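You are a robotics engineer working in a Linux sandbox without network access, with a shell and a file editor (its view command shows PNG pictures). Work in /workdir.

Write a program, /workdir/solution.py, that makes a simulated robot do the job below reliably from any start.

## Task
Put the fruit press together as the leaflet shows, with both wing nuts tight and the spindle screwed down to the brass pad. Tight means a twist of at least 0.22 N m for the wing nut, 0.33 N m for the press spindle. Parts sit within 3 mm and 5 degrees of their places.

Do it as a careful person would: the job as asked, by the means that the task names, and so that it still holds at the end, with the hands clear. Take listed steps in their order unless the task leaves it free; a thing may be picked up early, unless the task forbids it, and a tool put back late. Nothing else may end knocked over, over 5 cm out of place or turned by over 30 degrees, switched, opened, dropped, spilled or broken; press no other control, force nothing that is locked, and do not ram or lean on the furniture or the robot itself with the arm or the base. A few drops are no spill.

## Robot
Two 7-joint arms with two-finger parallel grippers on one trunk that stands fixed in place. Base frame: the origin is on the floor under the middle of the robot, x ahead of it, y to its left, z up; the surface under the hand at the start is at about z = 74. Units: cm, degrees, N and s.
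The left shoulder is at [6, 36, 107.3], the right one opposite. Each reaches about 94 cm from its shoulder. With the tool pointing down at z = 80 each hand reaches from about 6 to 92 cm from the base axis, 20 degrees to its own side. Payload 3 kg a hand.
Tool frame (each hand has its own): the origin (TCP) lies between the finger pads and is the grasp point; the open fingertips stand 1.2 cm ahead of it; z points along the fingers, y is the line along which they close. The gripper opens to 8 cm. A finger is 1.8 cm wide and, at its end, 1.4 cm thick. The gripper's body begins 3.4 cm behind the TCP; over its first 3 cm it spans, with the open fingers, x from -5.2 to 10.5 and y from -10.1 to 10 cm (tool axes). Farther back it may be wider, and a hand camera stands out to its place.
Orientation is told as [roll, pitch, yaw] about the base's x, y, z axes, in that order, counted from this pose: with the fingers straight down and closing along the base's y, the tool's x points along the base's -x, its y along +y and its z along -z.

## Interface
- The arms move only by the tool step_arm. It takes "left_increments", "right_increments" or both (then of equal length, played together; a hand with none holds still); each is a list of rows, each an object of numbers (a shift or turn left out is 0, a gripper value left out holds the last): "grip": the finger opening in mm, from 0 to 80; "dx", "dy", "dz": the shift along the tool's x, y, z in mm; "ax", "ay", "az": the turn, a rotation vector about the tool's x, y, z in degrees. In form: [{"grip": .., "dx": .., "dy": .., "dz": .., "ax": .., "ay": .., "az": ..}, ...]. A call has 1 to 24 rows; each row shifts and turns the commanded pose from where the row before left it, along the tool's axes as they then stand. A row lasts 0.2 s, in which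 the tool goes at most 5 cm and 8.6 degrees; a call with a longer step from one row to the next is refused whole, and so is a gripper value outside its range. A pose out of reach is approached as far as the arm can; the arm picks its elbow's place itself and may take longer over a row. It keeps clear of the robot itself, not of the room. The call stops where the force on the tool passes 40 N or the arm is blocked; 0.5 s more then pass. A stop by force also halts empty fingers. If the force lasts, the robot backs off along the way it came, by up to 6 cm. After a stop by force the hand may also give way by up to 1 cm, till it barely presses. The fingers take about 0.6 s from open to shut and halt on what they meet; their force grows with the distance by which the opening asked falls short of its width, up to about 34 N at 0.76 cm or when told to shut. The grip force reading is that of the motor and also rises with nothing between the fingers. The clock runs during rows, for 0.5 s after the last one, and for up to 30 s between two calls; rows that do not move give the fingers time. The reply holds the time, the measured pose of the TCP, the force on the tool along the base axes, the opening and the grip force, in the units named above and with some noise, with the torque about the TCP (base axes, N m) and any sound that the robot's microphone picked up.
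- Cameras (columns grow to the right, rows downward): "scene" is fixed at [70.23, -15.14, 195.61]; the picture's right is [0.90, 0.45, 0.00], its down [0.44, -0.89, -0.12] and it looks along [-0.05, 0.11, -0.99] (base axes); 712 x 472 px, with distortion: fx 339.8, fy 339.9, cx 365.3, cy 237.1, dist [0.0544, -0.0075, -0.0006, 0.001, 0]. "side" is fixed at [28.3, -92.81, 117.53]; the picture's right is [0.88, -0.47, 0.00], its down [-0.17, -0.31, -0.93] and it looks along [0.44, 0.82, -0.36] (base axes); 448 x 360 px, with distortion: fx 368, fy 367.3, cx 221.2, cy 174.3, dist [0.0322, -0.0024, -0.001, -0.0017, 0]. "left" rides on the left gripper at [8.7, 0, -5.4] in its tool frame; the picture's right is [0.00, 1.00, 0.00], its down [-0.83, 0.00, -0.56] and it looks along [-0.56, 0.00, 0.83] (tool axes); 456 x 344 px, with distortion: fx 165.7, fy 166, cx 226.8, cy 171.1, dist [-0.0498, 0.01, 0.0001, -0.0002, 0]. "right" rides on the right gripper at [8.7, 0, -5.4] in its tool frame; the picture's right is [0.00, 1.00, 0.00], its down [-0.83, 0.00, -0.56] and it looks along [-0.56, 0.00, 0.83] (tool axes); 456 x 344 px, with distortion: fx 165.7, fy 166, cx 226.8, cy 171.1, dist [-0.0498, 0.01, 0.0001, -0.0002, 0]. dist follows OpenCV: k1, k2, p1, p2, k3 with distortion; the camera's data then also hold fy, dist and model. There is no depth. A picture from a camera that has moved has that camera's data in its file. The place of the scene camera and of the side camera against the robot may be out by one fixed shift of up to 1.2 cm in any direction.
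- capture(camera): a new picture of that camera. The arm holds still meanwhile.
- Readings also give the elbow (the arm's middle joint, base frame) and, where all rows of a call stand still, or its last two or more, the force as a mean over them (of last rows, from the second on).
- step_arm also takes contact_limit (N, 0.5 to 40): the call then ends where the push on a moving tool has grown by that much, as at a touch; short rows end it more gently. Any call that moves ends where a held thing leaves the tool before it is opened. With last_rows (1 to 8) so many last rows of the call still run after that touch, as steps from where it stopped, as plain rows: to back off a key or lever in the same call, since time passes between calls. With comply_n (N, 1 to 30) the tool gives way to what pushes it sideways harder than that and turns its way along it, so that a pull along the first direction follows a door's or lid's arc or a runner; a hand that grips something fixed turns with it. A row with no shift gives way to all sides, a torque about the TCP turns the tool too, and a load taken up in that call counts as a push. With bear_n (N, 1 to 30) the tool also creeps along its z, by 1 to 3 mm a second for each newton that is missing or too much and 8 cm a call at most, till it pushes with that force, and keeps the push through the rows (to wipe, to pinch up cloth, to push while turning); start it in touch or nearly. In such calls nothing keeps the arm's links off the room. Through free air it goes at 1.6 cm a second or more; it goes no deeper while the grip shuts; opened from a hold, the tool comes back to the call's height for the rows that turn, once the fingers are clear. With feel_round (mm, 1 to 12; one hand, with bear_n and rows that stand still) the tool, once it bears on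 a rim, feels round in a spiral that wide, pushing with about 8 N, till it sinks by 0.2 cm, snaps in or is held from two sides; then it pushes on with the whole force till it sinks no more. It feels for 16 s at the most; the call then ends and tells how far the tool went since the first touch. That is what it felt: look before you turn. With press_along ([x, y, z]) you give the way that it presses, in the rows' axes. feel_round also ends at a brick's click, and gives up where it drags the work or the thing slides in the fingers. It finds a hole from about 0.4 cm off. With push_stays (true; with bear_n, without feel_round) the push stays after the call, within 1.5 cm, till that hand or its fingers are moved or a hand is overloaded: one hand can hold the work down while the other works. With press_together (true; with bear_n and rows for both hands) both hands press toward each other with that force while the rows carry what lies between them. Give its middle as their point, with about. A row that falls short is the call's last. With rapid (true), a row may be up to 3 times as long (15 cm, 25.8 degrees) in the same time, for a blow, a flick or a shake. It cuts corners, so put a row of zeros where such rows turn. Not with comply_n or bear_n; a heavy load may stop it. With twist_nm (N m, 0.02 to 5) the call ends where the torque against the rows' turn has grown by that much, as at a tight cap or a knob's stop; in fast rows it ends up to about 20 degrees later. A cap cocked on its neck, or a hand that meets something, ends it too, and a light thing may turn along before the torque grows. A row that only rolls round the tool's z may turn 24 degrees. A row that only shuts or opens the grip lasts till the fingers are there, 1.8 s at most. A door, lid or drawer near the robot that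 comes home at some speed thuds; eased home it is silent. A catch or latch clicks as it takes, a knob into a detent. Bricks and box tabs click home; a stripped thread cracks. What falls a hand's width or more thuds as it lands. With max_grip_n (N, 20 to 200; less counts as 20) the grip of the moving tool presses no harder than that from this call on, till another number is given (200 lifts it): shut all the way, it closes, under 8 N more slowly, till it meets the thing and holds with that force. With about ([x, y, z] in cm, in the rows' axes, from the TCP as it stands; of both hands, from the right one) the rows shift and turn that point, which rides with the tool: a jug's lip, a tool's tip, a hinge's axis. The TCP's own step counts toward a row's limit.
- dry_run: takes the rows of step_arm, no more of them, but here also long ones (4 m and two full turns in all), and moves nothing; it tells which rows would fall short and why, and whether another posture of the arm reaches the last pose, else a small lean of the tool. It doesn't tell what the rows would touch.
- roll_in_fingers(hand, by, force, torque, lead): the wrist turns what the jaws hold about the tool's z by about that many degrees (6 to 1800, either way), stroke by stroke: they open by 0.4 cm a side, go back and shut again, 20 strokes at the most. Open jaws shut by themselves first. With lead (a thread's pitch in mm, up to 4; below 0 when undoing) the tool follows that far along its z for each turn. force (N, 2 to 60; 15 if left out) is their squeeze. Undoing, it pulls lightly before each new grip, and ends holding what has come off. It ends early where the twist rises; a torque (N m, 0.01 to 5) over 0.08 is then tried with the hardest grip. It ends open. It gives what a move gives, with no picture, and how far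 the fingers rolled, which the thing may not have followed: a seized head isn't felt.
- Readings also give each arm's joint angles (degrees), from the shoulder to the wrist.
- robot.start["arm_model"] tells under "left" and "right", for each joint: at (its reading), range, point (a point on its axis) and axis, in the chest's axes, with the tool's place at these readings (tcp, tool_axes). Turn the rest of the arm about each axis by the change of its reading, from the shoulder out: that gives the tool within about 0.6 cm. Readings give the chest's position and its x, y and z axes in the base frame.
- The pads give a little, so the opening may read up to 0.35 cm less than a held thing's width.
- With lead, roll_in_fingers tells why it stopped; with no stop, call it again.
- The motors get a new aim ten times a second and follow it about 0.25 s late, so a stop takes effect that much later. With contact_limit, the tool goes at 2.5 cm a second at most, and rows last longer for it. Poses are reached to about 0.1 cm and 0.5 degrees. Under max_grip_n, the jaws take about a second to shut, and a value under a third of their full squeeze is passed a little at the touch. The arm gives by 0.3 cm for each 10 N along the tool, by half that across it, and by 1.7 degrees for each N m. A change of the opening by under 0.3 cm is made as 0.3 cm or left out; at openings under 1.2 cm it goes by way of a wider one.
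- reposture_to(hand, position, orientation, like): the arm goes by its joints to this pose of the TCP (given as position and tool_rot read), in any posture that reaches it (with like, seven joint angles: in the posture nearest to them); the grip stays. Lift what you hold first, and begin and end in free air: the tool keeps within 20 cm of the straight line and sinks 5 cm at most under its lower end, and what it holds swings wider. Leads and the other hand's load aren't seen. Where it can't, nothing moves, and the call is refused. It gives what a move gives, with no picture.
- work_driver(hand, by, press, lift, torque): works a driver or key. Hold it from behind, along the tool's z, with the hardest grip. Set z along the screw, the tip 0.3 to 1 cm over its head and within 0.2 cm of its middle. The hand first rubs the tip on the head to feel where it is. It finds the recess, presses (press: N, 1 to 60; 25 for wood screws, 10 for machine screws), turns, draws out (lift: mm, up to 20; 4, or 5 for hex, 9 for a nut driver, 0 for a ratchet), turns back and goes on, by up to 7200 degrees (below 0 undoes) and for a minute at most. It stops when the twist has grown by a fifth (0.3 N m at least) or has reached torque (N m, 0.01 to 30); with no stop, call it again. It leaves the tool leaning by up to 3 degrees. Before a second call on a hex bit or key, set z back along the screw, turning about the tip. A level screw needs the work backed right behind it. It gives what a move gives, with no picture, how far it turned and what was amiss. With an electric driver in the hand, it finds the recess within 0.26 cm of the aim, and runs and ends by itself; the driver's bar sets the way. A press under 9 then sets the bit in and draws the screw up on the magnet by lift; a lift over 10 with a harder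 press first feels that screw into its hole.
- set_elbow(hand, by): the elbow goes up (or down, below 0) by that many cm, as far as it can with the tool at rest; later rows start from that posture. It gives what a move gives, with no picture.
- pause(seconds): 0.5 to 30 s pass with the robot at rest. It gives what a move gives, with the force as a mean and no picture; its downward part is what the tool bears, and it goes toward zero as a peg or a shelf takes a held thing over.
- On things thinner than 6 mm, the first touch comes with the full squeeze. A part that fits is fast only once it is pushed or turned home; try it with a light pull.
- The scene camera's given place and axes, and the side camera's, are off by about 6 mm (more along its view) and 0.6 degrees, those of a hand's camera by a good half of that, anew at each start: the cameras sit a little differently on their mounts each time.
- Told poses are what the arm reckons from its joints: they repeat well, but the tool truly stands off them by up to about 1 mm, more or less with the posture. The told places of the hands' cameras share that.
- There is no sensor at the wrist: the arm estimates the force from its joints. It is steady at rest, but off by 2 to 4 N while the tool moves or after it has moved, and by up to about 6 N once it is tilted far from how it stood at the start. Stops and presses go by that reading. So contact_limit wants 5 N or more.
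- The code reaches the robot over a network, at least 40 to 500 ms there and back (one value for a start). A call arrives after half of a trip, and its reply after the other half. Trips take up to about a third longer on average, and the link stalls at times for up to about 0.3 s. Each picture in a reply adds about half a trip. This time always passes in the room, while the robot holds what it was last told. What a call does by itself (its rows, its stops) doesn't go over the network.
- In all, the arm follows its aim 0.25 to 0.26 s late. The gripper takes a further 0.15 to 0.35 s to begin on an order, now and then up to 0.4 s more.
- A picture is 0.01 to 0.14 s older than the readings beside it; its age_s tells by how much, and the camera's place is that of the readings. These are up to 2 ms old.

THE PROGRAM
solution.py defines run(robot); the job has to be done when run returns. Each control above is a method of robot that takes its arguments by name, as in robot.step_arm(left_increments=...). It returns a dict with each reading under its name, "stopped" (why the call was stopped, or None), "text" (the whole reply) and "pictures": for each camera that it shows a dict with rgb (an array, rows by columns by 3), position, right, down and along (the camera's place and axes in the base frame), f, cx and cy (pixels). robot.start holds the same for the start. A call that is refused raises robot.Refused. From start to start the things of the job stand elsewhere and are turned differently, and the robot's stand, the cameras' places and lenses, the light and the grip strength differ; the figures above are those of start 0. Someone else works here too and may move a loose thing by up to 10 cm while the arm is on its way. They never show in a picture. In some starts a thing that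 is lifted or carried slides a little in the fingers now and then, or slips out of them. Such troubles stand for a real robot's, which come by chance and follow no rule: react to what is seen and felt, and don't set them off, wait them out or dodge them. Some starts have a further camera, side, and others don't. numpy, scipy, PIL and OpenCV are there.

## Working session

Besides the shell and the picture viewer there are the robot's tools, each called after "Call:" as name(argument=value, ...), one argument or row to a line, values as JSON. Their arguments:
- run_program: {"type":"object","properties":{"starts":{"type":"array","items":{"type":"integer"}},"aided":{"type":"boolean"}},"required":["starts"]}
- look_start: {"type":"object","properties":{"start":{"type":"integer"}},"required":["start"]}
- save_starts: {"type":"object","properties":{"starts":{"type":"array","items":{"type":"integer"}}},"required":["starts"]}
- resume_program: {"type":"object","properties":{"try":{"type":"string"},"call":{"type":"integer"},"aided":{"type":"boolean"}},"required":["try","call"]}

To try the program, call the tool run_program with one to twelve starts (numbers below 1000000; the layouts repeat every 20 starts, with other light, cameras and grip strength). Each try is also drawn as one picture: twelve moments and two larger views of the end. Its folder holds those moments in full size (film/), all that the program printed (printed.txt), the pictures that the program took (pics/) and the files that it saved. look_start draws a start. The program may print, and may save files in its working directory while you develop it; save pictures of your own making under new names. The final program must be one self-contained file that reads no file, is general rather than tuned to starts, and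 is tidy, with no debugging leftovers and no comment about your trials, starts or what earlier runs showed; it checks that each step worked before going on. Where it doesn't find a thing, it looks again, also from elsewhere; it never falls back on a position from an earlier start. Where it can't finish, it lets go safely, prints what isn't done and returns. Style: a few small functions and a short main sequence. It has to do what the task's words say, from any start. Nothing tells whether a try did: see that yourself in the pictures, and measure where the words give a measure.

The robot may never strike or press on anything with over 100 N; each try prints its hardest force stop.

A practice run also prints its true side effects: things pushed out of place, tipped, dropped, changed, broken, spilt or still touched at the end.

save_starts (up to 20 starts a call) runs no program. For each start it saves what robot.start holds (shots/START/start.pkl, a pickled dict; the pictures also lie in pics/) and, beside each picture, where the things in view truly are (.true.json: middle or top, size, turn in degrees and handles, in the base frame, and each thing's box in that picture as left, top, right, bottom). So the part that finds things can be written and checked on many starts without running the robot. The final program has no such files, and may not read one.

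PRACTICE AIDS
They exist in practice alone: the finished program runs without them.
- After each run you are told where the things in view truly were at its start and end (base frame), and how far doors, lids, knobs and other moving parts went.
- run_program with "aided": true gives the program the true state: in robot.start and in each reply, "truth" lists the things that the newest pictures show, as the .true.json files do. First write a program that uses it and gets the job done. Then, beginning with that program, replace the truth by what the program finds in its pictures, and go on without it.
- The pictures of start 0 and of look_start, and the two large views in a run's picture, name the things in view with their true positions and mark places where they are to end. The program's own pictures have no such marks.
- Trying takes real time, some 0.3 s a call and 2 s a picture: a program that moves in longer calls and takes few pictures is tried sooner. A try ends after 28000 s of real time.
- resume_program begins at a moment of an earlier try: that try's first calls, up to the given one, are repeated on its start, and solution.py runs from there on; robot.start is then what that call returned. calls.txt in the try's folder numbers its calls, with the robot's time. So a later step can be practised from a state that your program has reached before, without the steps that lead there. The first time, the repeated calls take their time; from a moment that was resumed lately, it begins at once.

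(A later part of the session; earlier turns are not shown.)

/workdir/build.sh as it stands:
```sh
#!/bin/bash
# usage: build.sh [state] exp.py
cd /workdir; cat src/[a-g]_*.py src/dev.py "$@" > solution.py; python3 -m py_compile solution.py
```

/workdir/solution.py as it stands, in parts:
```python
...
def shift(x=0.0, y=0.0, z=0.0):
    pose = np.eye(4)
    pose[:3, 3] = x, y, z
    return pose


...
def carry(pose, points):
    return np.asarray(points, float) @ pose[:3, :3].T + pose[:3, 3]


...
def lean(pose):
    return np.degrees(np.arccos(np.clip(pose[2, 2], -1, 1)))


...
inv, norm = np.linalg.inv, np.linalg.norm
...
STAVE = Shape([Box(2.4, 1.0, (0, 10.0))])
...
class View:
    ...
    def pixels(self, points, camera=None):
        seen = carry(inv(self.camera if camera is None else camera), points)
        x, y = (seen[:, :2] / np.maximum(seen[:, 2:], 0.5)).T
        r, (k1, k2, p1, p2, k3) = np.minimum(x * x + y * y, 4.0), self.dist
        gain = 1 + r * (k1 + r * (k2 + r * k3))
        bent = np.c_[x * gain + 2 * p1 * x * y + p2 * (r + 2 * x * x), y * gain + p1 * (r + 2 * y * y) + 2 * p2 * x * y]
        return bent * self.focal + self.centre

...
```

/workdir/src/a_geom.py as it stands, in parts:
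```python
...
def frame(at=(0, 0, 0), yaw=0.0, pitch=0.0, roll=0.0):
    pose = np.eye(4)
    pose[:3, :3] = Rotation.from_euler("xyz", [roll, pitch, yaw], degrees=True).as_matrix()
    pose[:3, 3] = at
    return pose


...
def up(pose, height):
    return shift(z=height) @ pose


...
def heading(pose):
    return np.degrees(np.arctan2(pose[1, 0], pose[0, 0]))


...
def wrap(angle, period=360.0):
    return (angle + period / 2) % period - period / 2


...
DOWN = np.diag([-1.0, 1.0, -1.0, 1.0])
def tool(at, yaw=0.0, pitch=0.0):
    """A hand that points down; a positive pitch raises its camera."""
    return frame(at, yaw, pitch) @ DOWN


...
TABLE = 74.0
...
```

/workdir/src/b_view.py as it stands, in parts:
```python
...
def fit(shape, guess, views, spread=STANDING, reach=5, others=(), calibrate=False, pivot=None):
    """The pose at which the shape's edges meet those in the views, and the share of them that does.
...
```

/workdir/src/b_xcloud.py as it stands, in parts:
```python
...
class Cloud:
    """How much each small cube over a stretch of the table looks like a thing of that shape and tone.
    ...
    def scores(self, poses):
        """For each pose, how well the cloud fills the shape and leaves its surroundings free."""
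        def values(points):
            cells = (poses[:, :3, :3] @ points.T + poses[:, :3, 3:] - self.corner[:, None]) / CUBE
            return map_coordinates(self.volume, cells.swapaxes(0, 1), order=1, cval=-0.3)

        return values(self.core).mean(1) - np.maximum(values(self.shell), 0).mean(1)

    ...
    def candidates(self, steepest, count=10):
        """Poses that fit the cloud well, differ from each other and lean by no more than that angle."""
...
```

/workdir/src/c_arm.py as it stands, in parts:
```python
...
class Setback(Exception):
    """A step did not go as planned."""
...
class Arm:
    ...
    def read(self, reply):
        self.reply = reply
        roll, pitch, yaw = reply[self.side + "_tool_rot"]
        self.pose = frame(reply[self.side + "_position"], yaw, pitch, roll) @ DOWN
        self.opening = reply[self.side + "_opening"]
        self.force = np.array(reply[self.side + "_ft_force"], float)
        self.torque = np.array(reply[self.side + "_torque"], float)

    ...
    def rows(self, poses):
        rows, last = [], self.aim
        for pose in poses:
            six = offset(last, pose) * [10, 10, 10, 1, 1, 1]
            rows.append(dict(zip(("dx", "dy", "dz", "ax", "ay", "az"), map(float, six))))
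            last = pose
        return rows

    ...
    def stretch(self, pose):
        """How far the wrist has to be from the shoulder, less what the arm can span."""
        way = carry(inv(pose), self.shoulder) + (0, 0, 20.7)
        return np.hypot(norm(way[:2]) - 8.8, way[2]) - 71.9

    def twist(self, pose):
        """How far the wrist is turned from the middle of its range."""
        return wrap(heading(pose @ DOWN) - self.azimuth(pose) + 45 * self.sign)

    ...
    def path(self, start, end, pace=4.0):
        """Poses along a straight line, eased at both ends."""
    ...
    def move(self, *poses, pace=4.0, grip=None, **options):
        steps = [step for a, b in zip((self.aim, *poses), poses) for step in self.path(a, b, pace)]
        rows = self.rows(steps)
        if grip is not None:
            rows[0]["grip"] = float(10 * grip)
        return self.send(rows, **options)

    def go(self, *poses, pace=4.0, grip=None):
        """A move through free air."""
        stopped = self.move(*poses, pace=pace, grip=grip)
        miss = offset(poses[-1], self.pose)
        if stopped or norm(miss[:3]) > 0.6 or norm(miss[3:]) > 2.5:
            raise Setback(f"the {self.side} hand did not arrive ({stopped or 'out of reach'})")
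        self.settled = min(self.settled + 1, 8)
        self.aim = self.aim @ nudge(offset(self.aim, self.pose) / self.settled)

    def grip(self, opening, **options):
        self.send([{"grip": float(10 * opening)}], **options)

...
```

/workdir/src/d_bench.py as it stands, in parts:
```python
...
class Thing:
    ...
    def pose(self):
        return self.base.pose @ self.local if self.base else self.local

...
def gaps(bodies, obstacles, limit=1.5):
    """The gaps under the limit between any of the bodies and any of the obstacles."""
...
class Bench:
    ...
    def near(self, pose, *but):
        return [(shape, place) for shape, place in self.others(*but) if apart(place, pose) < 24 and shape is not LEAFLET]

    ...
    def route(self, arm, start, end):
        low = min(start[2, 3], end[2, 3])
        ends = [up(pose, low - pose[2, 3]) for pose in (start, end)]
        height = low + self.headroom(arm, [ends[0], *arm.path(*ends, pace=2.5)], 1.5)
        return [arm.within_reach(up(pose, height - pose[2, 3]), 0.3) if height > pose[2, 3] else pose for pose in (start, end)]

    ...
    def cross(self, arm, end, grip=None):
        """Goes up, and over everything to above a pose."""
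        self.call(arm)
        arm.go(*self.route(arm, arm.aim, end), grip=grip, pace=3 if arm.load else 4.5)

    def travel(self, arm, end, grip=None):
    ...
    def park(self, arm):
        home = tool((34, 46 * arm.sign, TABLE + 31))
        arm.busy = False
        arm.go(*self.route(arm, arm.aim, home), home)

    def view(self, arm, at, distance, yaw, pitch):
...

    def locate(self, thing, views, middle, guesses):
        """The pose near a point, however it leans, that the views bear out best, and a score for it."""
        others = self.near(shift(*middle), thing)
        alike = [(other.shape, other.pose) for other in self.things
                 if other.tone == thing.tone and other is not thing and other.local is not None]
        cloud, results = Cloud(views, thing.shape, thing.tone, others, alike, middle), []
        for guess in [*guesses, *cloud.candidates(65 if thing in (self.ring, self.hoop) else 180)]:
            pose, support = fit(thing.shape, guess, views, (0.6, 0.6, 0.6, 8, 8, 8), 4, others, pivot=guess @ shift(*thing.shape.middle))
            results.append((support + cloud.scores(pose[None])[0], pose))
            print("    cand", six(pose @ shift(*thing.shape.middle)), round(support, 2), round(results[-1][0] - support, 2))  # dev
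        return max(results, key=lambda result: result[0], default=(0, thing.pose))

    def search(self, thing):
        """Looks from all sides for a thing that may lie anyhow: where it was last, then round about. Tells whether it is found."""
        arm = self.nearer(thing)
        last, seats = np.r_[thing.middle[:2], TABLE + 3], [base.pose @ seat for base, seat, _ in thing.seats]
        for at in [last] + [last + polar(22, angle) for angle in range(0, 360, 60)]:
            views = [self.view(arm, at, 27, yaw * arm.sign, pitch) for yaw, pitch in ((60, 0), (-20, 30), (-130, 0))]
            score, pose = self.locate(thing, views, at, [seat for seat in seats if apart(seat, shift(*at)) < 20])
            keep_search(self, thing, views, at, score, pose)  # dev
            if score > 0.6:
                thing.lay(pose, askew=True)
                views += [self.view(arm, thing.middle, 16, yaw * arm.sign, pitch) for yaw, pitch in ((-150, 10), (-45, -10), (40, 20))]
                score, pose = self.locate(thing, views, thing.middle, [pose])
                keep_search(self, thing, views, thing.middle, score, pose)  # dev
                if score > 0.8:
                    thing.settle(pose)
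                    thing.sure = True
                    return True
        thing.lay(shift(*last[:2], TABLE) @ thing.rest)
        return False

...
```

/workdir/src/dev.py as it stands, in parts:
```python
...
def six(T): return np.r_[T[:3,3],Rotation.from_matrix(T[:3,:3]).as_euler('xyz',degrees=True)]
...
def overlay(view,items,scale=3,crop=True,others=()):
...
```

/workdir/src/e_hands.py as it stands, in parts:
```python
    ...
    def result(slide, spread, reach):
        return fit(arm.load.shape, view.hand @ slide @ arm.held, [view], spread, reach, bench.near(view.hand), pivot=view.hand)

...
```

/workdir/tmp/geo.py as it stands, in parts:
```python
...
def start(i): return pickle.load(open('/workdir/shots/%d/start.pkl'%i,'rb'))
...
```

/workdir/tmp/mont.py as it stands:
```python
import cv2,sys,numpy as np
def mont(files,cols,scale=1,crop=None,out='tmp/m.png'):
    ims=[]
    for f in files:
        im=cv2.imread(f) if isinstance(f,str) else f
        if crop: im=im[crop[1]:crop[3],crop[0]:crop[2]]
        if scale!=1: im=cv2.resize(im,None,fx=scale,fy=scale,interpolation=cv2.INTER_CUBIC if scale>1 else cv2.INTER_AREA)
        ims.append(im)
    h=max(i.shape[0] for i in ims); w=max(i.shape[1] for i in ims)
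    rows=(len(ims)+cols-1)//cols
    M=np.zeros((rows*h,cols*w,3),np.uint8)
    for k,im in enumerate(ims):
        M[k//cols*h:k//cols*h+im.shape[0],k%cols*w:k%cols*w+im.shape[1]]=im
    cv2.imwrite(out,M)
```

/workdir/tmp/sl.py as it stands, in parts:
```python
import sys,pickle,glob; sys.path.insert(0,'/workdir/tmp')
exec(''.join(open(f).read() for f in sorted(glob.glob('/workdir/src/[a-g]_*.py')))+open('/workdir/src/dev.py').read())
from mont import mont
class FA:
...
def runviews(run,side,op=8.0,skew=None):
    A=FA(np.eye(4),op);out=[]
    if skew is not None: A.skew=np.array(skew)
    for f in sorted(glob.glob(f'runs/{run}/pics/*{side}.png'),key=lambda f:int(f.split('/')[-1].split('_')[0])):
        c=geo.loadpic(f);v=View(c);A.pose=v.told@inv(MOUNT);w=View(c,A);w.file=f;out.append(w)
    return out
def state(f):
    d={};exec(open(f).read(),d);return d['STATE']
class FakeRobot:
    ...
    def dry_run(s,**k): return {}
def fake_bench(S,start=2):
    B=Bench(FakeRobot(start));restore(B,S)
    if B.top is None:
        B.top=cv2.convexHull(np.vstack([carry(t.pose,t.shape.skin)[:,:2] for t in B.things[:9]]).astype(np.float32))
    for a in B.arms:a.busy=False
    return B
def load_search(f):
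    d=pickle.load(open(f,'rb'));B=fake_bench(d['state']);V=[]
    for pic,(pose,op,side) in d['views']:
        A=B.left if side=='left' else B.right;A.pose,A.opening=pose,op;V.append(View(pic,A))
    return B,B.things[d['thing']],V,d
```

```bash
cd /workdir; cat > tmp/t4.py <<'EOF'
from sl import *
import warnings,json;warnings.simplefilter("ignore")
V=runviews('028_start5','left')
B=fake_bench(state(sorted(glob.glob('runs/028_start5/state_*.txt'))[-1]))
for v in V[-42:]:
    h=v.hand;print(v.file[-12:-9],six(h@DOWN).round(0),round(B.left.stretch(h),1),round(B.left.twist(h)))
print(json.load(open(V[-1].file.replace('.png','.json'))).keys())
EOF
python3 tmp/t4.py | sed 's/  */ /g'; python3 - <<'EOF'
import pickle
s=pickle.load(open('/workdir/shots/5/start.pkl','rb'))
print([(j['at'],j['range']) for j in s['arm_model']['left']['joints']] if 'joints' in s['arm_model']['left'] else s['arm_model']['left'])
EOF
```

```text
149 [ 51. 18. 93. -0. 0. -86.] -31.9 -18
152 [ 50. 17. 87. 0. -0. -86.] -32.7 -18
160 [ 68. -9. 103. -0. -0. -134.] -2.4 -53
163 [ 68. -9. 89. 0. -0. -134.] -4.3 -53
166 [ 68. -9. 89. 0. -0. -134.] -4.3 -53
174 [ 68. -9. 91. 0. -0. -134.] -4.2 -53
181 [ 56. 18. 93. 0. -0. -86.] -26.7 -21
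184 [ 56. 18. 87. 0. -0. -86.] -27.2 -21
193 [ 66. -0. 103. -0. -0. -99.] -8.5 -23
228 [ 66. 22. 85. 2. -20. -124.] -17.2 -66
231 [ 66. 22. 79. 2. -20. -123.] -16.8 -65
241 [64. 31. 85. 1. 70. 60.] -8.6 111
250 [60. 25. 94. 0. 0. 54.] -24.7 111
253 [ 67. 29. 95. 0. 30. -26.] -8.0 26
256 [ 69. 35. 94. -0. 0. -136.] -17.5 -89
259 [ 63. 30. 87. -0. 10. -156.] -26.2 -105
263 [ 63. 31. 87. 0. -10. -51.] -26.0 -1
266 [66. 31. 87. 0. 20. 34.] -14.5 84
281 [ 64. 30. 93. -0. -0. -124.] -21.9 -73
285 [ 64. 30. 87. 0. 0. -118.] -22.3 -67
291 [ 68. 0. 98. 0. -0. -106.] -7.7 -31
296 [ 70. 18. 86. 0. -0. -60.] -14.3 1
305 [65. 13. 94. 0. 0. 44.] -16.7 110
308 [ 71. 17. 95. 3. 24. -34.] -4.2 27
311 [ 75. 22. 94. -0. 0. -146.] -9.5 -89
315 [ 69. 18. 87. 0. 10. -166.] -18.1 -105
318 [ 69. 20. 87. 0. -10. -61.] -17.8 -1
321 [72. 19. 87. 0. 20. 25.] -6.2 84
336 [ 70. 18. 93. -0. -0. -59.] -14.0 2
339 [ 70. 18. 87. -0. -0. -60.] -14.3 0
346 [ 69. 1. 98. -0. 0. -91.] -7.2 -17
351 [ 70. 18. 86. -0. -0. -60.] -14.2 1
359 [65. 14. 94. -0. -0. 44.] -16.9 110
362 [ 70. 17. 95. 2. 24. -35.] -4.0 27
366 [ 75. 22. 94. 0. 0. -146.] -9.5 -89
369 [ 69. 18. 87. 0. 10. -165.] -18.1 -105
372 [ 69. 20. 87. -0. -10. -61.] -17.8 -1
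375 [72. 19. 87. -0. 20. 24.] -6.3 84
390 [ 70. 18. 93. -0. -0. -59.] -14.1 2
393 [ 70. 18. 87. 0. 0. -60.] -14.2 0
400 [ 69. 1. 99. 0. 1. -91.] -7.2 -17
405 [ 70. 18. 86. -0. 0. -60.] -14.2 0
dict_keys(['position', 'right', 'down', 'along', 'f', 'cx', 'cy', 'fy', 'dist', 'model', 'age_s'])
{'at': [5.46, -19.52, 7.15, 135.99, 2.71, 63.47, 11.08], 'range': [[-164.0, 164.0], [-99.0, 99.0], [-164.0, 164.0], [6.0, 174.0], [-164.0, 164.0], [-33.0, 179.0], [-209.0, 119.0]], 'point': [[6.0, 36.0, 0.0], [6.0, 36.0, 0.0], [-4.51, 37.0, 29.78], [3.07, 35.25, 32.52], [40.33, 27.61, 22.7], [40.33, 27.61, 22.7], [48.96, 25.93, 12.0]], 'axis': [[0.0, 0.0, -1.0], [0.0951, 0.9955, 0.0], [0.3326, -0.0318, -0.9425], [0.2111, 0.9766, 0.0416], [-0.8778, 0.1707, 0.4475], [0.1905, 0.9817, -0.0008], [0.001, 0.0006, 1.0]], 'slides': [False, False, False, False, False, False, False], 'tcp': [48.95, 25.92, 2.0], 'tool_axes': [[-1.0, -0.0018, 0.001], [-0.0018, 1.0, -0.0006], [-0.001, -0.0006, -1.0]]}
```

```bash
cd /workdir; cat > tmp/x3.py <<'EOF'

def run(robot):
    A=Arm(robot,'left');s=robot.start
    print(s['left_joint angles'],s['left_elbow'],s['right_joint angles'],s['right_elbow'],s['right_position'])
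    a=up(A.aim,98.5-A.aim[2,3]);b=tool((69.1,-6.5,98.5),-104)
    print(robot.dry_run(left_increments=A.rows([a,b]))['text'][:500])
    A.move(a,b,pace=3);r=A.reply;print(r['text'][:700])
    try:
        r=robot.reposture_to(hand='left',position=[62,15,100],orientation=[0,0,-90],like=[5,0,5,130,0,55,-80]);print(r['text'][:600]);A.read(r);A.aim=A.pose.copy()
    except robot.Refused as e: print('refused',e)
    A.move(b,pace=3);print(A.reply['left_position'],A.reply['left_joint angles'])
EOF
./build.sh tmp/x3.py
```

```text
(no output)
```

Call:
resume_program(
  try="028_start5",
  call=248,
)

```text
start 5: the program ran to its end; ended at 460 s after 4 calls; force stops 0; side effects: press stave12 is still touched; picture: runs/029_start5/film.png
truly, at the start (base frame, cm): press pan middle [62.2, -5.1, 82.9], turned -89.0 degrees; socket ring middle [73.1, 16.5, 75.0], turned 1.0 degrees; oak stave middle [49.0, 40.2, 79.6], turned -86.0 degrees; oak stave middle [49.3, 35.6, 79.6], turned -86.0 degrees; oak stave middle [49.6, 31.1, 79.6], turned -86.0 degrees; oak stave middle [49.8, 26.5, 79.6], turned -86.0 degrees; oak stave middle [50.1, 21.9, 79.6], turned -86.0 degrees; oak stave middle [50.4, 17.3, 79.6], turned -86.0 degrees; oak stave middle [55.0, 40.6, 79.6], turned -86.0 degrees; oak stave middle [55.2, 36.0, 79.6], turned -86.0 degrees; oak stave middle [55.5, 31.4, 79.6], turned -86.0 degrees; oak stave middle [55.8, 26.9, 79.6], turned -86.0 degrees; oak stave middle [56.1, 22.3, 79.6], turned -86.0 degrees; oak stave middle [56.4, 17.7, 79.6], turned -86.0 degrees; top hoop middle [78.0, -27.7, 74.7], turned -79.0 degrees; beech ram middle [71.5, -43.8, 79.4], turned -92.0 degrees
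truly, at the end (base frame, cm): press pan middle [62.2, -5.1, 82.9], turned -89.0 degrees; socket ring middle [63.3, -5.1, 78.0], turned -89.0 degrees; oak stave middle [49.0, 40.2, 79.6], turned -86.0 degrees; oak stave middle [49.3, 35.6, 79.6], turned -86.0 degrees; oak stave middle [49.6, 31.1, 79.6], turned -86.0 degrees; oak stave middle [49.8, 26.5, 79.6], turned -86.0 degrees; oak stave middle [50.1, 21.9, 79.6], turned -86.0 degrees; oak stave middle [67.6, -9.2, 82.4], turned -134.0 degrees; oak stave middle [55.0, 40.6, 79.6], turned -86.0 degrees; oak stave middle [55.2, 36.0, 79.6], turned -86.0 degrees; oak stave middle [55.5, 31.4, 79.6], turned -86.0 degrees; oak stave middle [55.8, 26.9, 79.6], turned -86.0 degrees; oak stave middle [56.1, 22.3, 79.6], turned -86.0 degrees; oak stave middle [68.2, 0.0, 93.7], turned 73.0 degrees; top hoop middle [78.0, -27.7, 74.7], turned -79.0 degrees; beech ram middle [71.5, -43.8, 79.4], turned -92.0 degrees
[124.8, -50.4, -114.3, 115.9, -58.2, 55.6, -77.6] [27.31, 53.5, 124.82] [-140.9, 72.0, 130.9, 158.2, -46.2, 86.9, 22.8] [-12.11, -58.69, 122.18] [33.96, -45.89, 105.05]
left hand would fall short: row 2 (row 2: joint 1 at its end (1 is at the shoulder); short by 6.7 cm and 3.0 degrees; another posture of the arm reaches the last pose)
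clock: 458.6
left_position: [68.17, 0.03, 98.3]
left_tool_rot: [-0.1, 0.4, -107.0]
left_ft_force: [0.2, -0.1, -2.6]
left_torque: [-0.02, 0.02, 0.01]
left_opening: 0.94
left_finger_force: 35.8
left_joint angles: [163.8, -74.9, -91.4, 75.9, -75.2, 92.7, -47.2]
left_elbow: [37.6, 36.6, 115.39]
left hand out of reach, approached as far as the arm can: row 18 (row 18: joint 1 at its end (1 is at the shoulder); short by 2.4 cm and 1.0 degrees)
right_position: [33.96, -45.88, 105.06]
right_tool_rot: [-0.1, 0.0, -0.1]
right_ft_force: [0.2, 0.3, 0.3]
right_torque: [0.06, 0.16, 0.01]
right_opening: 7.99
right_finger_force: 0.1
right_joint angles: [-140.9, 72.0, 130.9, 158.2, -46.2, 86.9, 22.8]
right_e
refused it found no way there; nothing moved
[68.17, 0.04, 98.33] [163.7, -74.8, -91.4, 76.0, -75.1, 92.6, -47.2]
```

```bash
cd /workdir; cat > tmp/x4.py <<'EOF'

def run(robot):
    A=Arm(robot,'left');R=Arm(robot,'right');out=open('log.txt','w')
    def P(t,A=A):
        r=A.reply;print(t,'t=%.1f'%r['clock'],six(A.pose@DOWN).round(0),np.round(r[A.side+'_joint angles']),np.round(r[A.side+'_elbow']),[k for k in r if 'reach' in k],file=out,flush=True)
    def go(p,t='go',A=A): A.move(p,pace=4.5);P(t,A)
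    def elbow(by):
        try: A.read(robot.set_elbow(hand='left',by=by));P('elbow%+d'%by)
        except robot.Refused as e: print('refused',e,file=out)
    def repost(like,p=None):
        p=A.aim if p is None else p
        try:
            A.read(robot.reposture_to(hand='left',position=p[:3,3].tolist(),orientation=six(p@DOWN)[3:].tolist(),**({'like':list(map(float,like))} if like is not None else {})));A.aim=A.pose.copy();P('repost')
        except robot.Refused as e: print('refused',e,file=out)
    go(tool((34,-46,105)),'park R',R)
    P('start')
    for p in [(34,46,105,0),(50,25,102,-90),(60,10,102,-90),(69,-6,102,-104),(50,25,102,-90),(40,30,102,-90),(69,-6,102,-104),(34,46,105,0),(72,42,105,0),(34,46,105,0)]: go(tool(p[:3],p[3]))
    for k in range(2):
        for p in [(60,25,100,54,0),(67,29,100,-26,30),(69,35,100,-136,0),(63,30,97,-156,10),(63,31,97,-51,-10),(66,31,97,34,20),(34,46,105,0,0),(64,30,100,-124,0),(69,-6,102,-104,0)]: go(tool(p[:3],*p[3:]))
    go(tool((34,46,105)),'park');go(tool((55,30,104),-90))
    elbow(20);go(tool((69,-6,102),-104));go(tool((34,46,105)),'park');elbow(20);go(tool((69,-6,102),-104))
    go(tool((34,46,105)),'park');go(tool((64,30,104),-90))
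    q=A.reply['left_joint angles'];repost([5,20,0,100,0,60,q[6]]);go(tool((69,-6,102),-104));go(tool((40,30,102),-90));go(tool((69,-6,102),-104))
    go(tool((34,46,105)),'park');q=A.reply['left_joint angles'];repost([-20,-40,0,150,0,60,-20]);go(tool((69,-6,102),-104))
EOF
./build.sh tmp/x4.py
```

```text
(no output)
```

Call:
run_program(
  starts=[5],
  aided=true,
)

```text
start 5: the program ran to its end; ended at 147 s after 45 calls; force stops 0; side effects: none; picture: runs/030_start5/film.png
truly, at the start (base frame, cm): press pan middle [62.2, -5.1, 82.9], turned -89.0 degrees; socket ring middle [73.1, 16.5, 75.0], turned 1.0 degrees; oak stave middle [49.0, 40.2, 79.6], turned -86.0 degrees; oak stave middle [49.3, 35.6, 79.6], turned -86.0 degrees; oak stave middle [49.6, 31.1, 79.6], turned -86.0 degrees; oak stave middle [49.8, 26.5, 79.6], turned -86.0 degrees; oak stave middle [50.1, 21.9, 79.6], turned -86.0 degrees; oak stave middle [50.4, 17.3, 79.6], turned -86.0 degrees; oak stave middle [55.0, 40.6, 79.6], turned -86.0 degrees; oak stave middle [55.2, 36.0, 79.6], turned -86.0 degrees; oak stave middle [55.5, 31.4, 79.6], turned -86.0 degrees; oak stave middle [55.8, 26.9, 79.6], turned -86.0 degrees; oak stave middle [56.1, 22.3, 79.6], turned -86.0 degrees; oak stave middle [56.4, 17.7, 79.6], turned -86.0 degrees; top hoop middle [78.0, -27.7, 74.7], turned -79.0 degrees; beech ram middle [71.5, -43.8, 79.4], turned -92.0 degrees
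truly, at the end (base frame, cm): press pan middle [62.2, -5.1, 82.9], turned -89.0 degrees; socket ring middle [73.1, 16.5, 75.0], turned 1.0 degrees; oak stave middle [49.0, 40.2, 79.6], turned -86.0 degrees; oak stave middle [49.3, 35.6, 79.6], turned -86.0 degrees; oak stave middle [49.6, 31.1, 79.6], turned -86.0 degrees; oak stave middle [49.8, 26.5, 79.6], turned -86.0 degrees; oak stave middle [50.1, 21.9, 79.6], turned -86.0 degrees; oak stave middle [50.4, 17.3, 79.6], turned -86.0 degrees; oak stave middle [55.0, 40.6, 79.6], turned -86.0 degrees; oak stave middle [55.2, 36.0, 79.6], turned -86.0 degrees; oak stave middle [55.5, 31.4, 79.6], turned -86.0 degrees; oak stave middle [55.8, 26.9, 79.6], turned -86.0 degrees; oak stave middle [56.1, 22.3, 79.6], turned -86.0 degrees; oak stave middle [56.4, 17.7, 79.6], turned -86.0 degrees; top hoop middle [78.0, -27.7, 74.7], turned -79.0 degrees; beech ram middle [71.5, -43.8, 79.4], turned -92.0 degrees
```

```bash
cd /workdir; sed 's/  */ /g; s/\. / /g; s/\.\]/]/g' runs/030_start5/log.txt
```

```text
park R t=2.7 [ 34 -46 105 0 -0 0] [ -6 -48 -13 162 -10 65 -11] [-12 -36 134] []
start t=0.0 [ 49 26 109 -0 0 0] [ 6 -20 7 136 3 64 11] [ 3 35 140] []
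go t=5.0 [ 34 46 105 -0 -0 0] [ -8 -47 -11 162 -9 65 -12] [-12 35 135] []
go t=8.3 [ 50 25 102 0 0 -90] [ 26 -13 -12 140 -4 52 -73] [ 8 37 140] []
go t=10.3 [ 60 10 102 0 0 -90] [ 31 12 -6 111 1 57 -65] [ 19 29 137] []
go t=12.4 [ 69 -6 102 0 0 -104] [ 34 43 -0 62 0 75 -70] [ 29 21 125] []
go t=15.3 [ 50 25 102 0 -0 -90] [ 24 -13 -10 141 -3 52 -74] [ 7 37 140] []
go t=16.9 [ 40 30 102 0 -0 -90] [ 22 -34 -12 159 -8 55 -73] [ -3 42 138] []
go t=20.4 [ 69 -6 102 0 0 -104] [ 34 44 -1 61 0 75 -70] [ 29 20 124] []
go t=25.0 [ 34 46 105 -0 0 0] [ 0 -49 -19 162 -16 66 -6] [-13 39 134] []
go t=27.8 [ 72 42 105 -0 0 0] [ 10 22 -18 93 7 66 -10] [ 25 35 134] []
go t=30.7 [ 34 46 105 -0 -0 0] [ 1 -49 -20 162 -16 66 -5] [-13 39 134] []
go t=34.1 [ 60 25 100 -0 -0 54] [ 11 5 1 123 -0 51 66] [ 17 34 138] []
go t=38.0 [ 67 29 100 -0 30 -26] [ 6 35 5 77 -10 98 -14] [ 31 33 129] []
go t=42.4 [ 69 35 100 0 0 -136] [ -16 19 19 106 -7 57 -130] [ 24 38 135] []
go t=44.2 [ 63 30 97 0 10 -156] [ -15 8 22 127 -14 37 -139] [ 19 36 137] []
go t=48.5 [ 63 31 97 0 -10 -51] [-10 9 14 126 8 39 -54] [ 19 36 137] []
go t=52.4 [66 31 97 -0 20 34] [-3 24 5 98 10 74 32] [ 27 36 133] []
go t=55.2 [ 34 46 105 0 -0 -0] [-11 -47 -8 163 -7 64 -14] [-12 34 135] []
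go t=59.2 [ 64 30 100 0 -0 -124] [ 17 10 -12 116 3 54 -120] [ 20 34 137] []
go t=62.2 [ 69 -6 102 0 -0 -104] [ 36 43 -4 62 3 75 -72] [ 29 20 125] []
go t=67.4 [ 60 25 100 0 -0 54] [ 43 6 -32 123 4 52 63] [ 16 32 138] []
go t=71.3 [ 67 29 100 0 30 -26] [ 27 36 -24 77 3 96 -23] [ 30 28 128] []
go t=75.8 [ 69 35 100 0 0 -136] [ 10 18 -10 105 4 57 -138] [ 24 34 135] []
go t=77.6 [ 63 30 97 -0 10 -156] [ 15 8 -8 127 -7 37 -144] [ 18 34 138] []
go t=81.9 [ 63 31 97 0 -10 -51] [ 16 8 -13 126 14 40 -58] [ 19 34 137] []
go t=85.7 [66 31 97 0 20 34] [ 21 26 -23 97 21 77 24] [ 27 32 132] []
go t=88.6 [ 34 46 105 0 -0 -0] [ 10 -52 -28 162 -24 68 1] [-14 43 132] []
go t=92.7 [ 64 30 100 0 0 -124] [ 52 15 -49 116 14 55 -128] [ 19 29 136] []
go t=95.6 [ 69 -6 102 0 0 -104] [ 55 48 -36 61 27 78 -81] [ 26 16 123] []
park t=99.4 [ 34 46 105 -0 -0 -0] [ 27 -62 -42 160 -37 77 13] [-14 52 128] []
go t=102.7 [ 55 30 104 0 0 -90] [ 90 -34 -75 129 -37 66 -56] [ 14 52 135] []
elbow+20 t=104.3 [ 55 30 104 0 0 -90] [ 69 -15 -60 131 -15 57 -72] [ 11 42 139] ['left hand out of reach, approached as far as the arm can']
go t=107.2 [ 69 -6 102 0 0 -104] [ 56 49 -38 61 28 79 -82] [ 26 16 123] []
park t=111.1 [ 34 46 105 -0 -0 -0] [ 27 -62 -42 160 -38 77 14] [-14 53 127] []
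elbow+20 t=113.3 [ 34 46 105 0 -0 -0] [-18 -46 -2 162 -1 64 -19] [-10 31 135] ['left hand out of reach, approached as far as the arm can']
go t=117.2 [ 69 -6 102 0 0 -104] [ 22 45 20 61 -14 76 -65] [ 31 23 124] []
park t=121.3 [ 34 46 105 -0 -0 -0] [-18 -46 -2 162 -1 64 -19] [-11 31 135] []
go t=124.5 [ 64 30 104 0 0 -90] [ 5 8 1 114 -0 59 -84] [ 18 35 138] []
repost t=125.7 [ 64 30 104 0 0 -90] [ 5 8 1 114 -0 59 -84] [ 18 35 138] []
go t=128.5 [ 69 -6 102 -0 0 -104] [ 27 44 12 61 -8 76 -66] [ 30 22 124] []
go t=132.5 [ 40 30 102 -0 -0 -90] [ 10 -33 -0 158 -0 55 -80] [ -4 38 138] []
go t=136.5 [ 69 -6 102 0 -0 -104] [ 27 44 11 61 -8 75 -67] [ 30 22 124] []
park t=140.4 [ 34 46 105 -0 -0 0] [-10 -47 -9 162 -7 65 -13] [-12 34 135] []
repost t=142.8 [ 34 46 105 -0 0 0] [-30 -47 10 162 8 65 -26] [ -9 26 135] []
go t=146.6 [ 69 -6 102 -0 0 -104] [ 15 48 33 61 -24 78 -60] [ 32 24 123] []
```

```bash
cd /workdir; python3 - <<'EOF'
def sub(f,a,b):
    s=open(f).read(); assert s.count(a)==1,(f,a,s.count(a)); open(f,'w').write(s.replace(a,b))
sub('src/c_arm.py','''    def grip(self, opening''','''    def raise_elbow(self):
        """Undoes the elbow's slow drift to the side, which would wind the shoulder up to its end."""
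        _, lift, swivel = self.reply[self.side + "_joint angles"][:3]
        if abs(swivel) > 20 and abs(lift) > 12 and lean(self.pose @ DOWN) < 35 and not self.load:
            self.read(self.robot.set_elbow(hand=self.side, by=20))
            self.aim, self.settled = self.pose.copy(), 1
            print("  elbow", lift, swivel, self.reply[self.side + "_joint angles"][:3])  # dev

    def grip(self, opening''')
sub('src/c_arm.py','''            raise Setback(f"the {self.side} hand did not arrive''','''            print(self.reply["text"][:600], miss)  # dev
            raise Setback(f"the {self.side} hand did not arrive''')
sub('src/d_bench.py','''        arm.go(*self.route(arm, arm.aim, end), grip=grip, pace=3 if arm.load else 4.5)
''','''        arm.raise_elbow()
        arm.go(*self.route(arm, arm.aim, end), grip=grip, pace=3 if arm.load else 4.5)
        arm.raise_elbow()
''')
sub('src/d_bench.py','''        arm.go(*self.route(arm, arm.aim, home), home)
''','''        arm.raise_elbow()
        arm.go(*self.route(arm, arm.aim, home), home)
        arm.raise_elbow()
''')
sub('src/dev.py','''LOG=[]
''','''_print=print
def print(*a,**k):
    if os.path.exists('solution.py') and os.path.exists('build.sh'): return _print(*a,**k)
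    with open('log.txt','a') as f: _print(*a,file=f)
    if str(a[0]).startswith(('Setback','Not done','The ','@@@ GIVE')): _print(*a)
''')
EOF
cat > tmp/t5.py <<'EOF'
from sl import *
import warnings;warnings.simplefilter("ignore")
ims=[]
for f in ['028_start0/search_03','028_start4/search_09','028_start3/search_01','028_start3/search_05']:
    B,T,V,d=load_search(f'runs/{f}.pkl');m=carry(d['pose'],T.shape.middle)
    t=min((t for t in d['truth'] if 'stave' in t['name']),key=lambda t:norm(t['centre']-m));print(f,{k:v for k,v in t.items() if k not in('name','box')},six(d['pose']@shift(z=5)))
    for v in V[3:]:
        im=overlay(v,[(STAVE,d['pose'])],scale=2,others=B.near(d['pose'],T),crop=False);u,w=(v.pixels(m[None])[0]*2).astype(int)
        ims.append(cv2.copyMakeBorder(im,150,150,150,150,cv2.BORDER_CONSTANT)[w+20:w+280,u:u+300])
cv2.imwrite('tmp/a.png',np.vstack([np.hstack(ims[k:k+3]) for k in range(0,12,3)]))
EOF
python3 tmp/t5.py
```

```text
028_start0/search_03 {'centre': [60.8, 24.8, 77.1], 'size': [2.4, 1.0, 10.0], 'yaw': -28.0, 'tilt': 90, 'foot_top_z': [76.6, 77.6]} [ 60.71  24.84  77.66 -87.62  49.9  154.77]
028_start4/search_09 {'centre': [62.3, 2.9, 78.6], 'size': [2.4, 1.0, 10.0], 'yaw': -8.0, 'tilt': 77, 'foot_top_z': [77.0, 80.3]} [ 62.22   2.92  78.36 -76.76  -0.89  -8.28]
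028_start3/search_01 {'centre': [67.8, -5.9, 78.3], 'size': [2.4, 1.0, 10.0], 'yaw': 62.0, 'tilt': 98, 'foot_top_z': [77.0, 79.6]} [  67.73   -5.7    78.23   81.86  -14.86 -116.51]
028_start3/search_05 {'centre': [68.8, -1.8, 83.1], 'size': [2.4, 1.0, 10.0], 'yaw': -80.0, 'tilt': 9, 'foot_top_z': [77.9, 88.2]} [68.73 -1.63 82.95 -3.81 -7.86 97.93]
```

View /workdir/tmp/a.png

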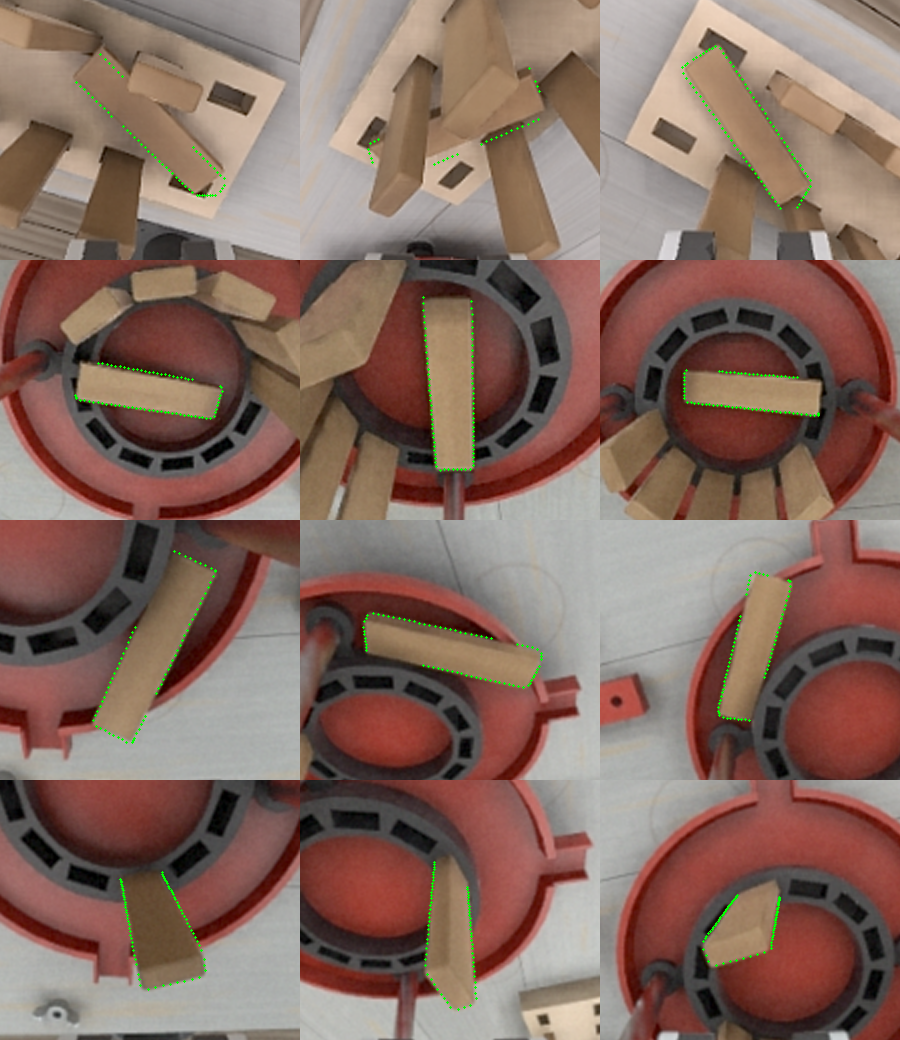

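```bash
cd /workdir; python3 - <<'EOF'
def sub(f,a,b):
    s=open(f).read(); assert s.count(a)==1,(f,a,s.count(a)); open(f,'w').write(s.replace(a,b))
f='src/d_bench.py'
s=open(f).read();a=s.index('        for guess in [*guesses, *cloud.candidates');b=s.index('    def search(')
s=s[:a]+'''
        def rate(guess):
            pose, support = fit(thing.shape, guess, views, (0.6, 0.6, 0.6, 8, 8, 8), 4, others, pivot=guess @ shift(*thing.shape.middle))
            sunk = -min(0, gaps([(thing.shape, pose)], others).min() + 0.3, carry(pose, thing.shape.skin)[:, 2].min() - TABLE + 0.3)
            results.append((support + 0.5 * cloud.scores(pose[None])[0] - 0.2 * sunk, pose))
            print("    cand", six(pose @ shift(*thing.shape.middle)), round(support, 2), round(cloud.scores(pose[None])[0], 2), round(sunk, 2))  # dev

        for guess in [*guesses, *cloud.candidates(65 if thing in (self.ring, self.hoop) else 180, 6)]:
            rate(guess)
        if results and thing in self.staves:
            best = max(results, key=lambda result: result[0])[1]
            flat = np.degrees(np.arctan2(best[2, 1], best[2, 0])) if abs(best[2, 2]) < 0.9 else 0
            for turn, drop in itertools.product((0, 45, 90, 135), (0, 0.5)):
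                rate(up(best @ frame(yaw=flat + turn), -drop))
        return max(results, key=lambda result: result[0], default=(0, thing.pose))

'''+s[b:]
open(f,'w').write(s)
sub(f,'if score > 0.6:','if score > 0.5:');sub(f,'if score > 0.8:','if score > 0.65:')
EOF
cat > tmp/t6.py <<'EOF'
from sl import *
import sl,warnings,time;warnings.simplefilter("ignore")
verbose='-v' in sys.argv
if not verbose: sl.print=lambda *a,**k:None
for f in [g for a in sys.argv[1:] if a!='-v' for g in sorted(glob.glob(a))]:
    B,T,V,d=load_search(f)
    if len(V)<6 and not verbose: continue
    t0=time.time();sc,p=B.locate(T,V,d['at'],[]);m=carry(p,T.shape.middle)
    c=[t for t in d['truth'] or [] if T.name in t['name']]
    if not c: _print(f[5:],round(sc,2),six(p@shift(*T.shape.middle)));continue
    t=min(c,key=lambda t:norm(t['centre']-m));z=carry(p,T.shape.skin)[:,2]
    _print(f[5:],round(sc,2),'err',m-t['centre'],'zspan',np.array([z.min(),z.max()])-t['foot_top_z'],'tilt',t['tilt'],round(lean(p)),'yaw',round(wrap(heading(p)-t['yaw'],180)),'%.0fs'%(time.time()-t0))
EOF
sed -i 's/^from mont import mont/from mont import mont\n__all__=[k for k in globals() if not k.startswith("__")]+["FA","survey_views","runviews","state","FakeRobot","fake_bench","load_search","geo"]/' tmp/sl.py
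python3 tmp/t6.py -v runs/028_start0/search_03.pkl; python3 tmp/t6.py 'runs/028_start*/search*.pkl'
```

```text
    cand [ 60.81  24.84  76.85 -90.05  -2.82 -27.04] 0.73 0.19 0
    cand [ 60.82  24.83  76.84 -90.07   3.22 152.98] 0.76 0.16 0
    cand [ 60.81  24.83  76.85  90.07   0.83 152.95] 0.72 0.28 0
    cand [  60.97   24.71   77.97 -120.54   74.38  -54.3 ] 0.38 0.73 0.19
    cand [ 60.72  24.75  77.26 -85.26  35.18 156.18] 0.62 0.57 0.39
    cand [ 60.81  24.84  76.85 -90.09  -2.85 -27.05] 0.73 0.19 0
    cand [  60.62   24.87   77.29 -126.78  -87.56    8.24] 0.38 0.41 0.26
    cand [  60.95   24.54   76.68 -148.    -81.07   24.82] 0.32 0.04 1.0
    cand [ 60.73  24.78  76.95 -91.53 -44.53 -26.25] 0.71 0.22 0.55
    cand [ 60.77  24.75  76.84 -91.41 -49.71 -26.27] 0.69 0.12 0.69
    cand [ 60.82  24.83  76.84 -89.91  -2.02 -27.03] 0.74 0.18 0
    cand [ 60.82  24.83  76.84 -89.89  -2.04 -27.03] 0.74 0.18 0
    cand [ 60.81  24.73  76.88 -92.99  43.16 -28.87] 0.73 0.33 0.7
    cand [ 60.81  24.73  76.86 -93.2   43.69 -29.04] 0.73 0.3 0.74
028_start0/search_03.pkl 0.86 err [ 0.01  0.03 -0.25] zspan [-0.27 -0.22] tilt 90 90 yaw 1 5s
028_start0/search_01.pkl 1.09 err [ 0.08 -0.03  1.14] zspan [1.14 1.14] tilt 0 180 yaw 4 3s
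028_start0/search_03.pkl 0.86 err [ 0.01  0.03 -0.25] zspan [-0.27 -0.22] tilt 90 90 yaw 1 4s
028_start3/search_01.pkl 1.3 err [-0.07  0.2  -0.07] zspan [-0.24  0.11] tilt 98 82 yaw 1 3s
028_start3/search_03.pkl 1.22 [ 61.98 -11.93  78.93 179.87  -0.03 175.08]
028_start3/search_05.pkl 1.08 err [-0.24 -0.    0.97] zspan [1.03 1.01] tilt 9 9 yaw 7 4s
028_start3/search_07.pkl 1.22 err [-0.01  0.2  -0.11] zspan [-0.11 -0.1 ] tilt 0 180 yaw 1 4s
028_start4/search_01.pkl 1.08 err [0.05 0.01 1.55] zspan [1.54 1.56] tilt 0 179 yaw -6 4s
028_start4/search_03.pkl 1.04 err [0.05 0.08 0.04] zspan [0.04 0.05] tilt 0 0 yaw 6 4s
028_start4/search_05.pkl 1.06 err [-0.01 -0.03 -0.16] zspan [-0.17 -0.15] tilt 0 179 yaw -1 5s
028_start4/search_07.pkl 0.97 err [-0.07  0.11  0.04] zspan [0.02 0.07] tilt 0 179 yaw 3 5s
028_start4/search_09.pkl 1.24 err [-0.08  0.02 -0.24] zspan [-0.29 -0.29] tilt 77 77 yaw 0 5s
028_start5/search_01.pkl 1.08 err [-0.07  0.05 -0.12] zspan [-0.15 -0.09] tilt 90 90 yaw -3 4s
028_start5/search_03.pkl 1.27 err [ 0.06  0.13 -0.08] zspan [-0.08 -0.07] tilt 0 180 yaw -4 5s
028_start5/search_05.pkl 1.2 err [-0.01  0.02 -0.11] zspan [-0.11 -0.1 ] tilt 0 0 yaw 1 4s
028_start5/search_07.pkl 1.22 err [-0.    0.01 -0.14] zspan [-0.15 -0.14] tilt 0 0 yaw 1 4s
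```

```bash
cd /workdir; python3 - <<'EOF'
def sub(f,a,b):
    s=open(f).read(); assert s.count(a)==1,(f,a,s.count(a)); open(f,'w').write(s.replace(a,b))
f='src/d_bench.py'
s=open(f).read();a=s.index('    def locate(');b=s.index('    def search(')
s=s[:a]+'''    def locate(self, thing, views, middle, guesses):
        """A score and the pose near a point, however it leans, that the views bear out best."""
        shape, others = thing.shape, self.near(shift(*middle), thing)
        alike = [(other.shape, other.pose) for other in self.things
                 if other.tone == thing.tone and other is not thing and other.local is not None]
        cloud = Cloud(views, shape, thing.tone, others, alike, middle)

        def rated(guess):
            pose, support = fit(shape, guess, views, (0.6, 0.6, 0.6, 8, 8, 8), 4, others, pivot=guess @ shift(*shape.middle))
            sunk = -min(0, gaps([(shape, pose)], others).min(), carry(pose, shape.skin)[:, 2].min() - TABLE) * (abs(pose[2, 2]) < 0.9)
            print("    cand", six(pose @ shift(*shape.middle)), round(support, 2), round(cloud.scores(pose[None])[0], 2), round(sunk, 2))  # dev
            return support + 0.4 * cloud.scores(pose[None])[0] - 0.2 * max(0, sunk - 0.3), up(pose, min(sunk, 0.3))

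        def best(results):
            return max(results, key=lambda result: result[0], default=(0, thing.pose))

        score, pose = best(map(rated, [*guesses, *cloud.candidates(65 if thing in (self.ring, self.hoop) else 180, 6)]))
        if score and thing in self.staves:
            flat = np.degrees(np.arctan2(pose[2, 1], pose[2, 0])) if abs(pose[2, 2]) < 0.9 else 0
            score, pose = best([(score, pose)] + [rated(up(pose @ frame(yaw=flat + turn), -0.2)) for turn in (0, 45, 90, 135)])
            score, pose = best([(score, pose)] + [rated(pose @ shift(z=along)) for along in (-1.6, -0.8, 0.8, 1.6)])
        return score, pose

'''+s[b:]
open(f,'w').write(s)
EOF
python3 tmp/t6.py 'runs/028_start*/search*.pkl';python3 tmp/t6.py -v runs/028_start4/search_01.pkl
```

```text
028_start0/search_01.pkl 1.15 err [ 0.05 -0.03 -0.31] zspan [-0.32 -0.31] tilt 0 0 yaw 3 3s
028_start0/search_03.pkl 0.84 err [ 0.02  0.03 -0.05] zspan [-0.09 -0.01] tilt 90 90 yaw 1 5s
028_start3/search_01.pkl 1.21 err [-0.07  0.2   0.18] zspan [0.01 0.35] tilt 98 82 yaw 1 5s
028_start3/search_03.pkl 1.16 [ 61.98 -11.93  78.93 179.87  -0.03 175.08]
028_start3/search_05.pkl 1.07 err [-0.07  0.18 -0.15] zspan [-0.09 -0.11] tilt 9 9 yaw -3 4s
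028_start3/search_07.pkl 1.14 err [-0.01  0.2  -0.11] zspan [-0.11 -0.1 ] tilt 0 180 yaw 1 4s
028_start4/search_01.pkl 1.13 err [ 0.05 -0.   -0.15] zspan [-0.16 -0.13] tilt 0 179 yaw -5 4s
028_start4/search_03.pkl 1.07 err [0.05 0.08 0.04] zspan [0.04 0.05] tilt 0 0 yaw 6 5s
028_start4/search_05.pkl 1.14 err [-0.01 -0.03 -0.16] zspan [-0.17 -0.15] tilt 0 179 yaw -1 5s
028_start4/search_07.pkl 1.01 err [-0.07  0.11  0.05] zspan [0.03 0.07] tilt 0 179 yaw 3 6s
028_start4/search_09.pkl 1.16 err [-0.08  0.02  0.05] zspan [-0. -0.] tilt 77 77 yaw 0 5s
028_start5/search_01.pkl 1.01 err [-0.07  0.05  0.03] zspan [0.   0.05] tilt 90 90 yaw -3 4s
028_start5/search_03.pkl 1.2 err [ 0.06  0.13 -0.08] zspan [-0.08 -0.07] tilt 0 180 yaw -4 5s
028_start5/search_05.pkl 1.13 err [-0.01  0.02 -0.11] zspan [-0.11 -0.1 ] tilt 0 0 yaw 1 4s
028_start5/search_07.pkl 1.15 err [-0.    0.01 -0.14] zspan [-0.14 -0.14] tilt 0 0 yaw 1 4s
    cand [ 66.95  -2.79  83.95 179.41  -0.24  35.16] 0.72 0.71 0.0
    cand [ 66.95  -2.79  83.59 179.42  -0.18  35.23] 0.73 0.74 0.0
    cand [  66.95   -2.79   83.64 -179.42    0.16 -144.69] 0.72 0.72 0.0
    cand [  66.95   -2.79   83.63 -179.43    0.16 -144.78] 0.73 0.72 0.0
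    cand [66.95 -2.79 83.99 -0.62 -0.24 35.05] 0.72 0.69 0.0
    cand [  66.95   -2.79   83.58 -179.43    0.18 -144.84] 0.73 0.72 0.0
    cand [ 66.95  -2.79  83.51 179.39  -0.19  35.19] 0.73 0.73 0.0
    cand [ 67.06  -3.05  83.41 179.49  -0.6    5.04] 0.4 0.64 0.0
    cand [ 66.77  -2.76  83.58 178.95   0.77 -79.15] 0.54 0.59 0.0
    cand [  67.17   -2.95   83.31 -179.35   -0.18 -110.03] 0.53 0.58 0.0
    cand [ 66.95  -2.78  84.88 179.39   0.15  35.29] 0.62 0.56 0
    cand [ 66.95  -2.79  84.02 179.38  -0.21  35.17] 0.72 0.71 0.0
    cand [ 66.95  -2.8   82.25 179.29  -0.57  35.67] 0.89 0.61 0.0
    cand [ 66.95  -2.8   82.25 179.29  -0.56  35.67] 0.89 0.61 0.0
028_start4/search_01.pkl 1.13 err [ 0.05 -0.   -0.15] zspan [-0.16 -0.13] tilt 0 179 yaw -5 5s
```

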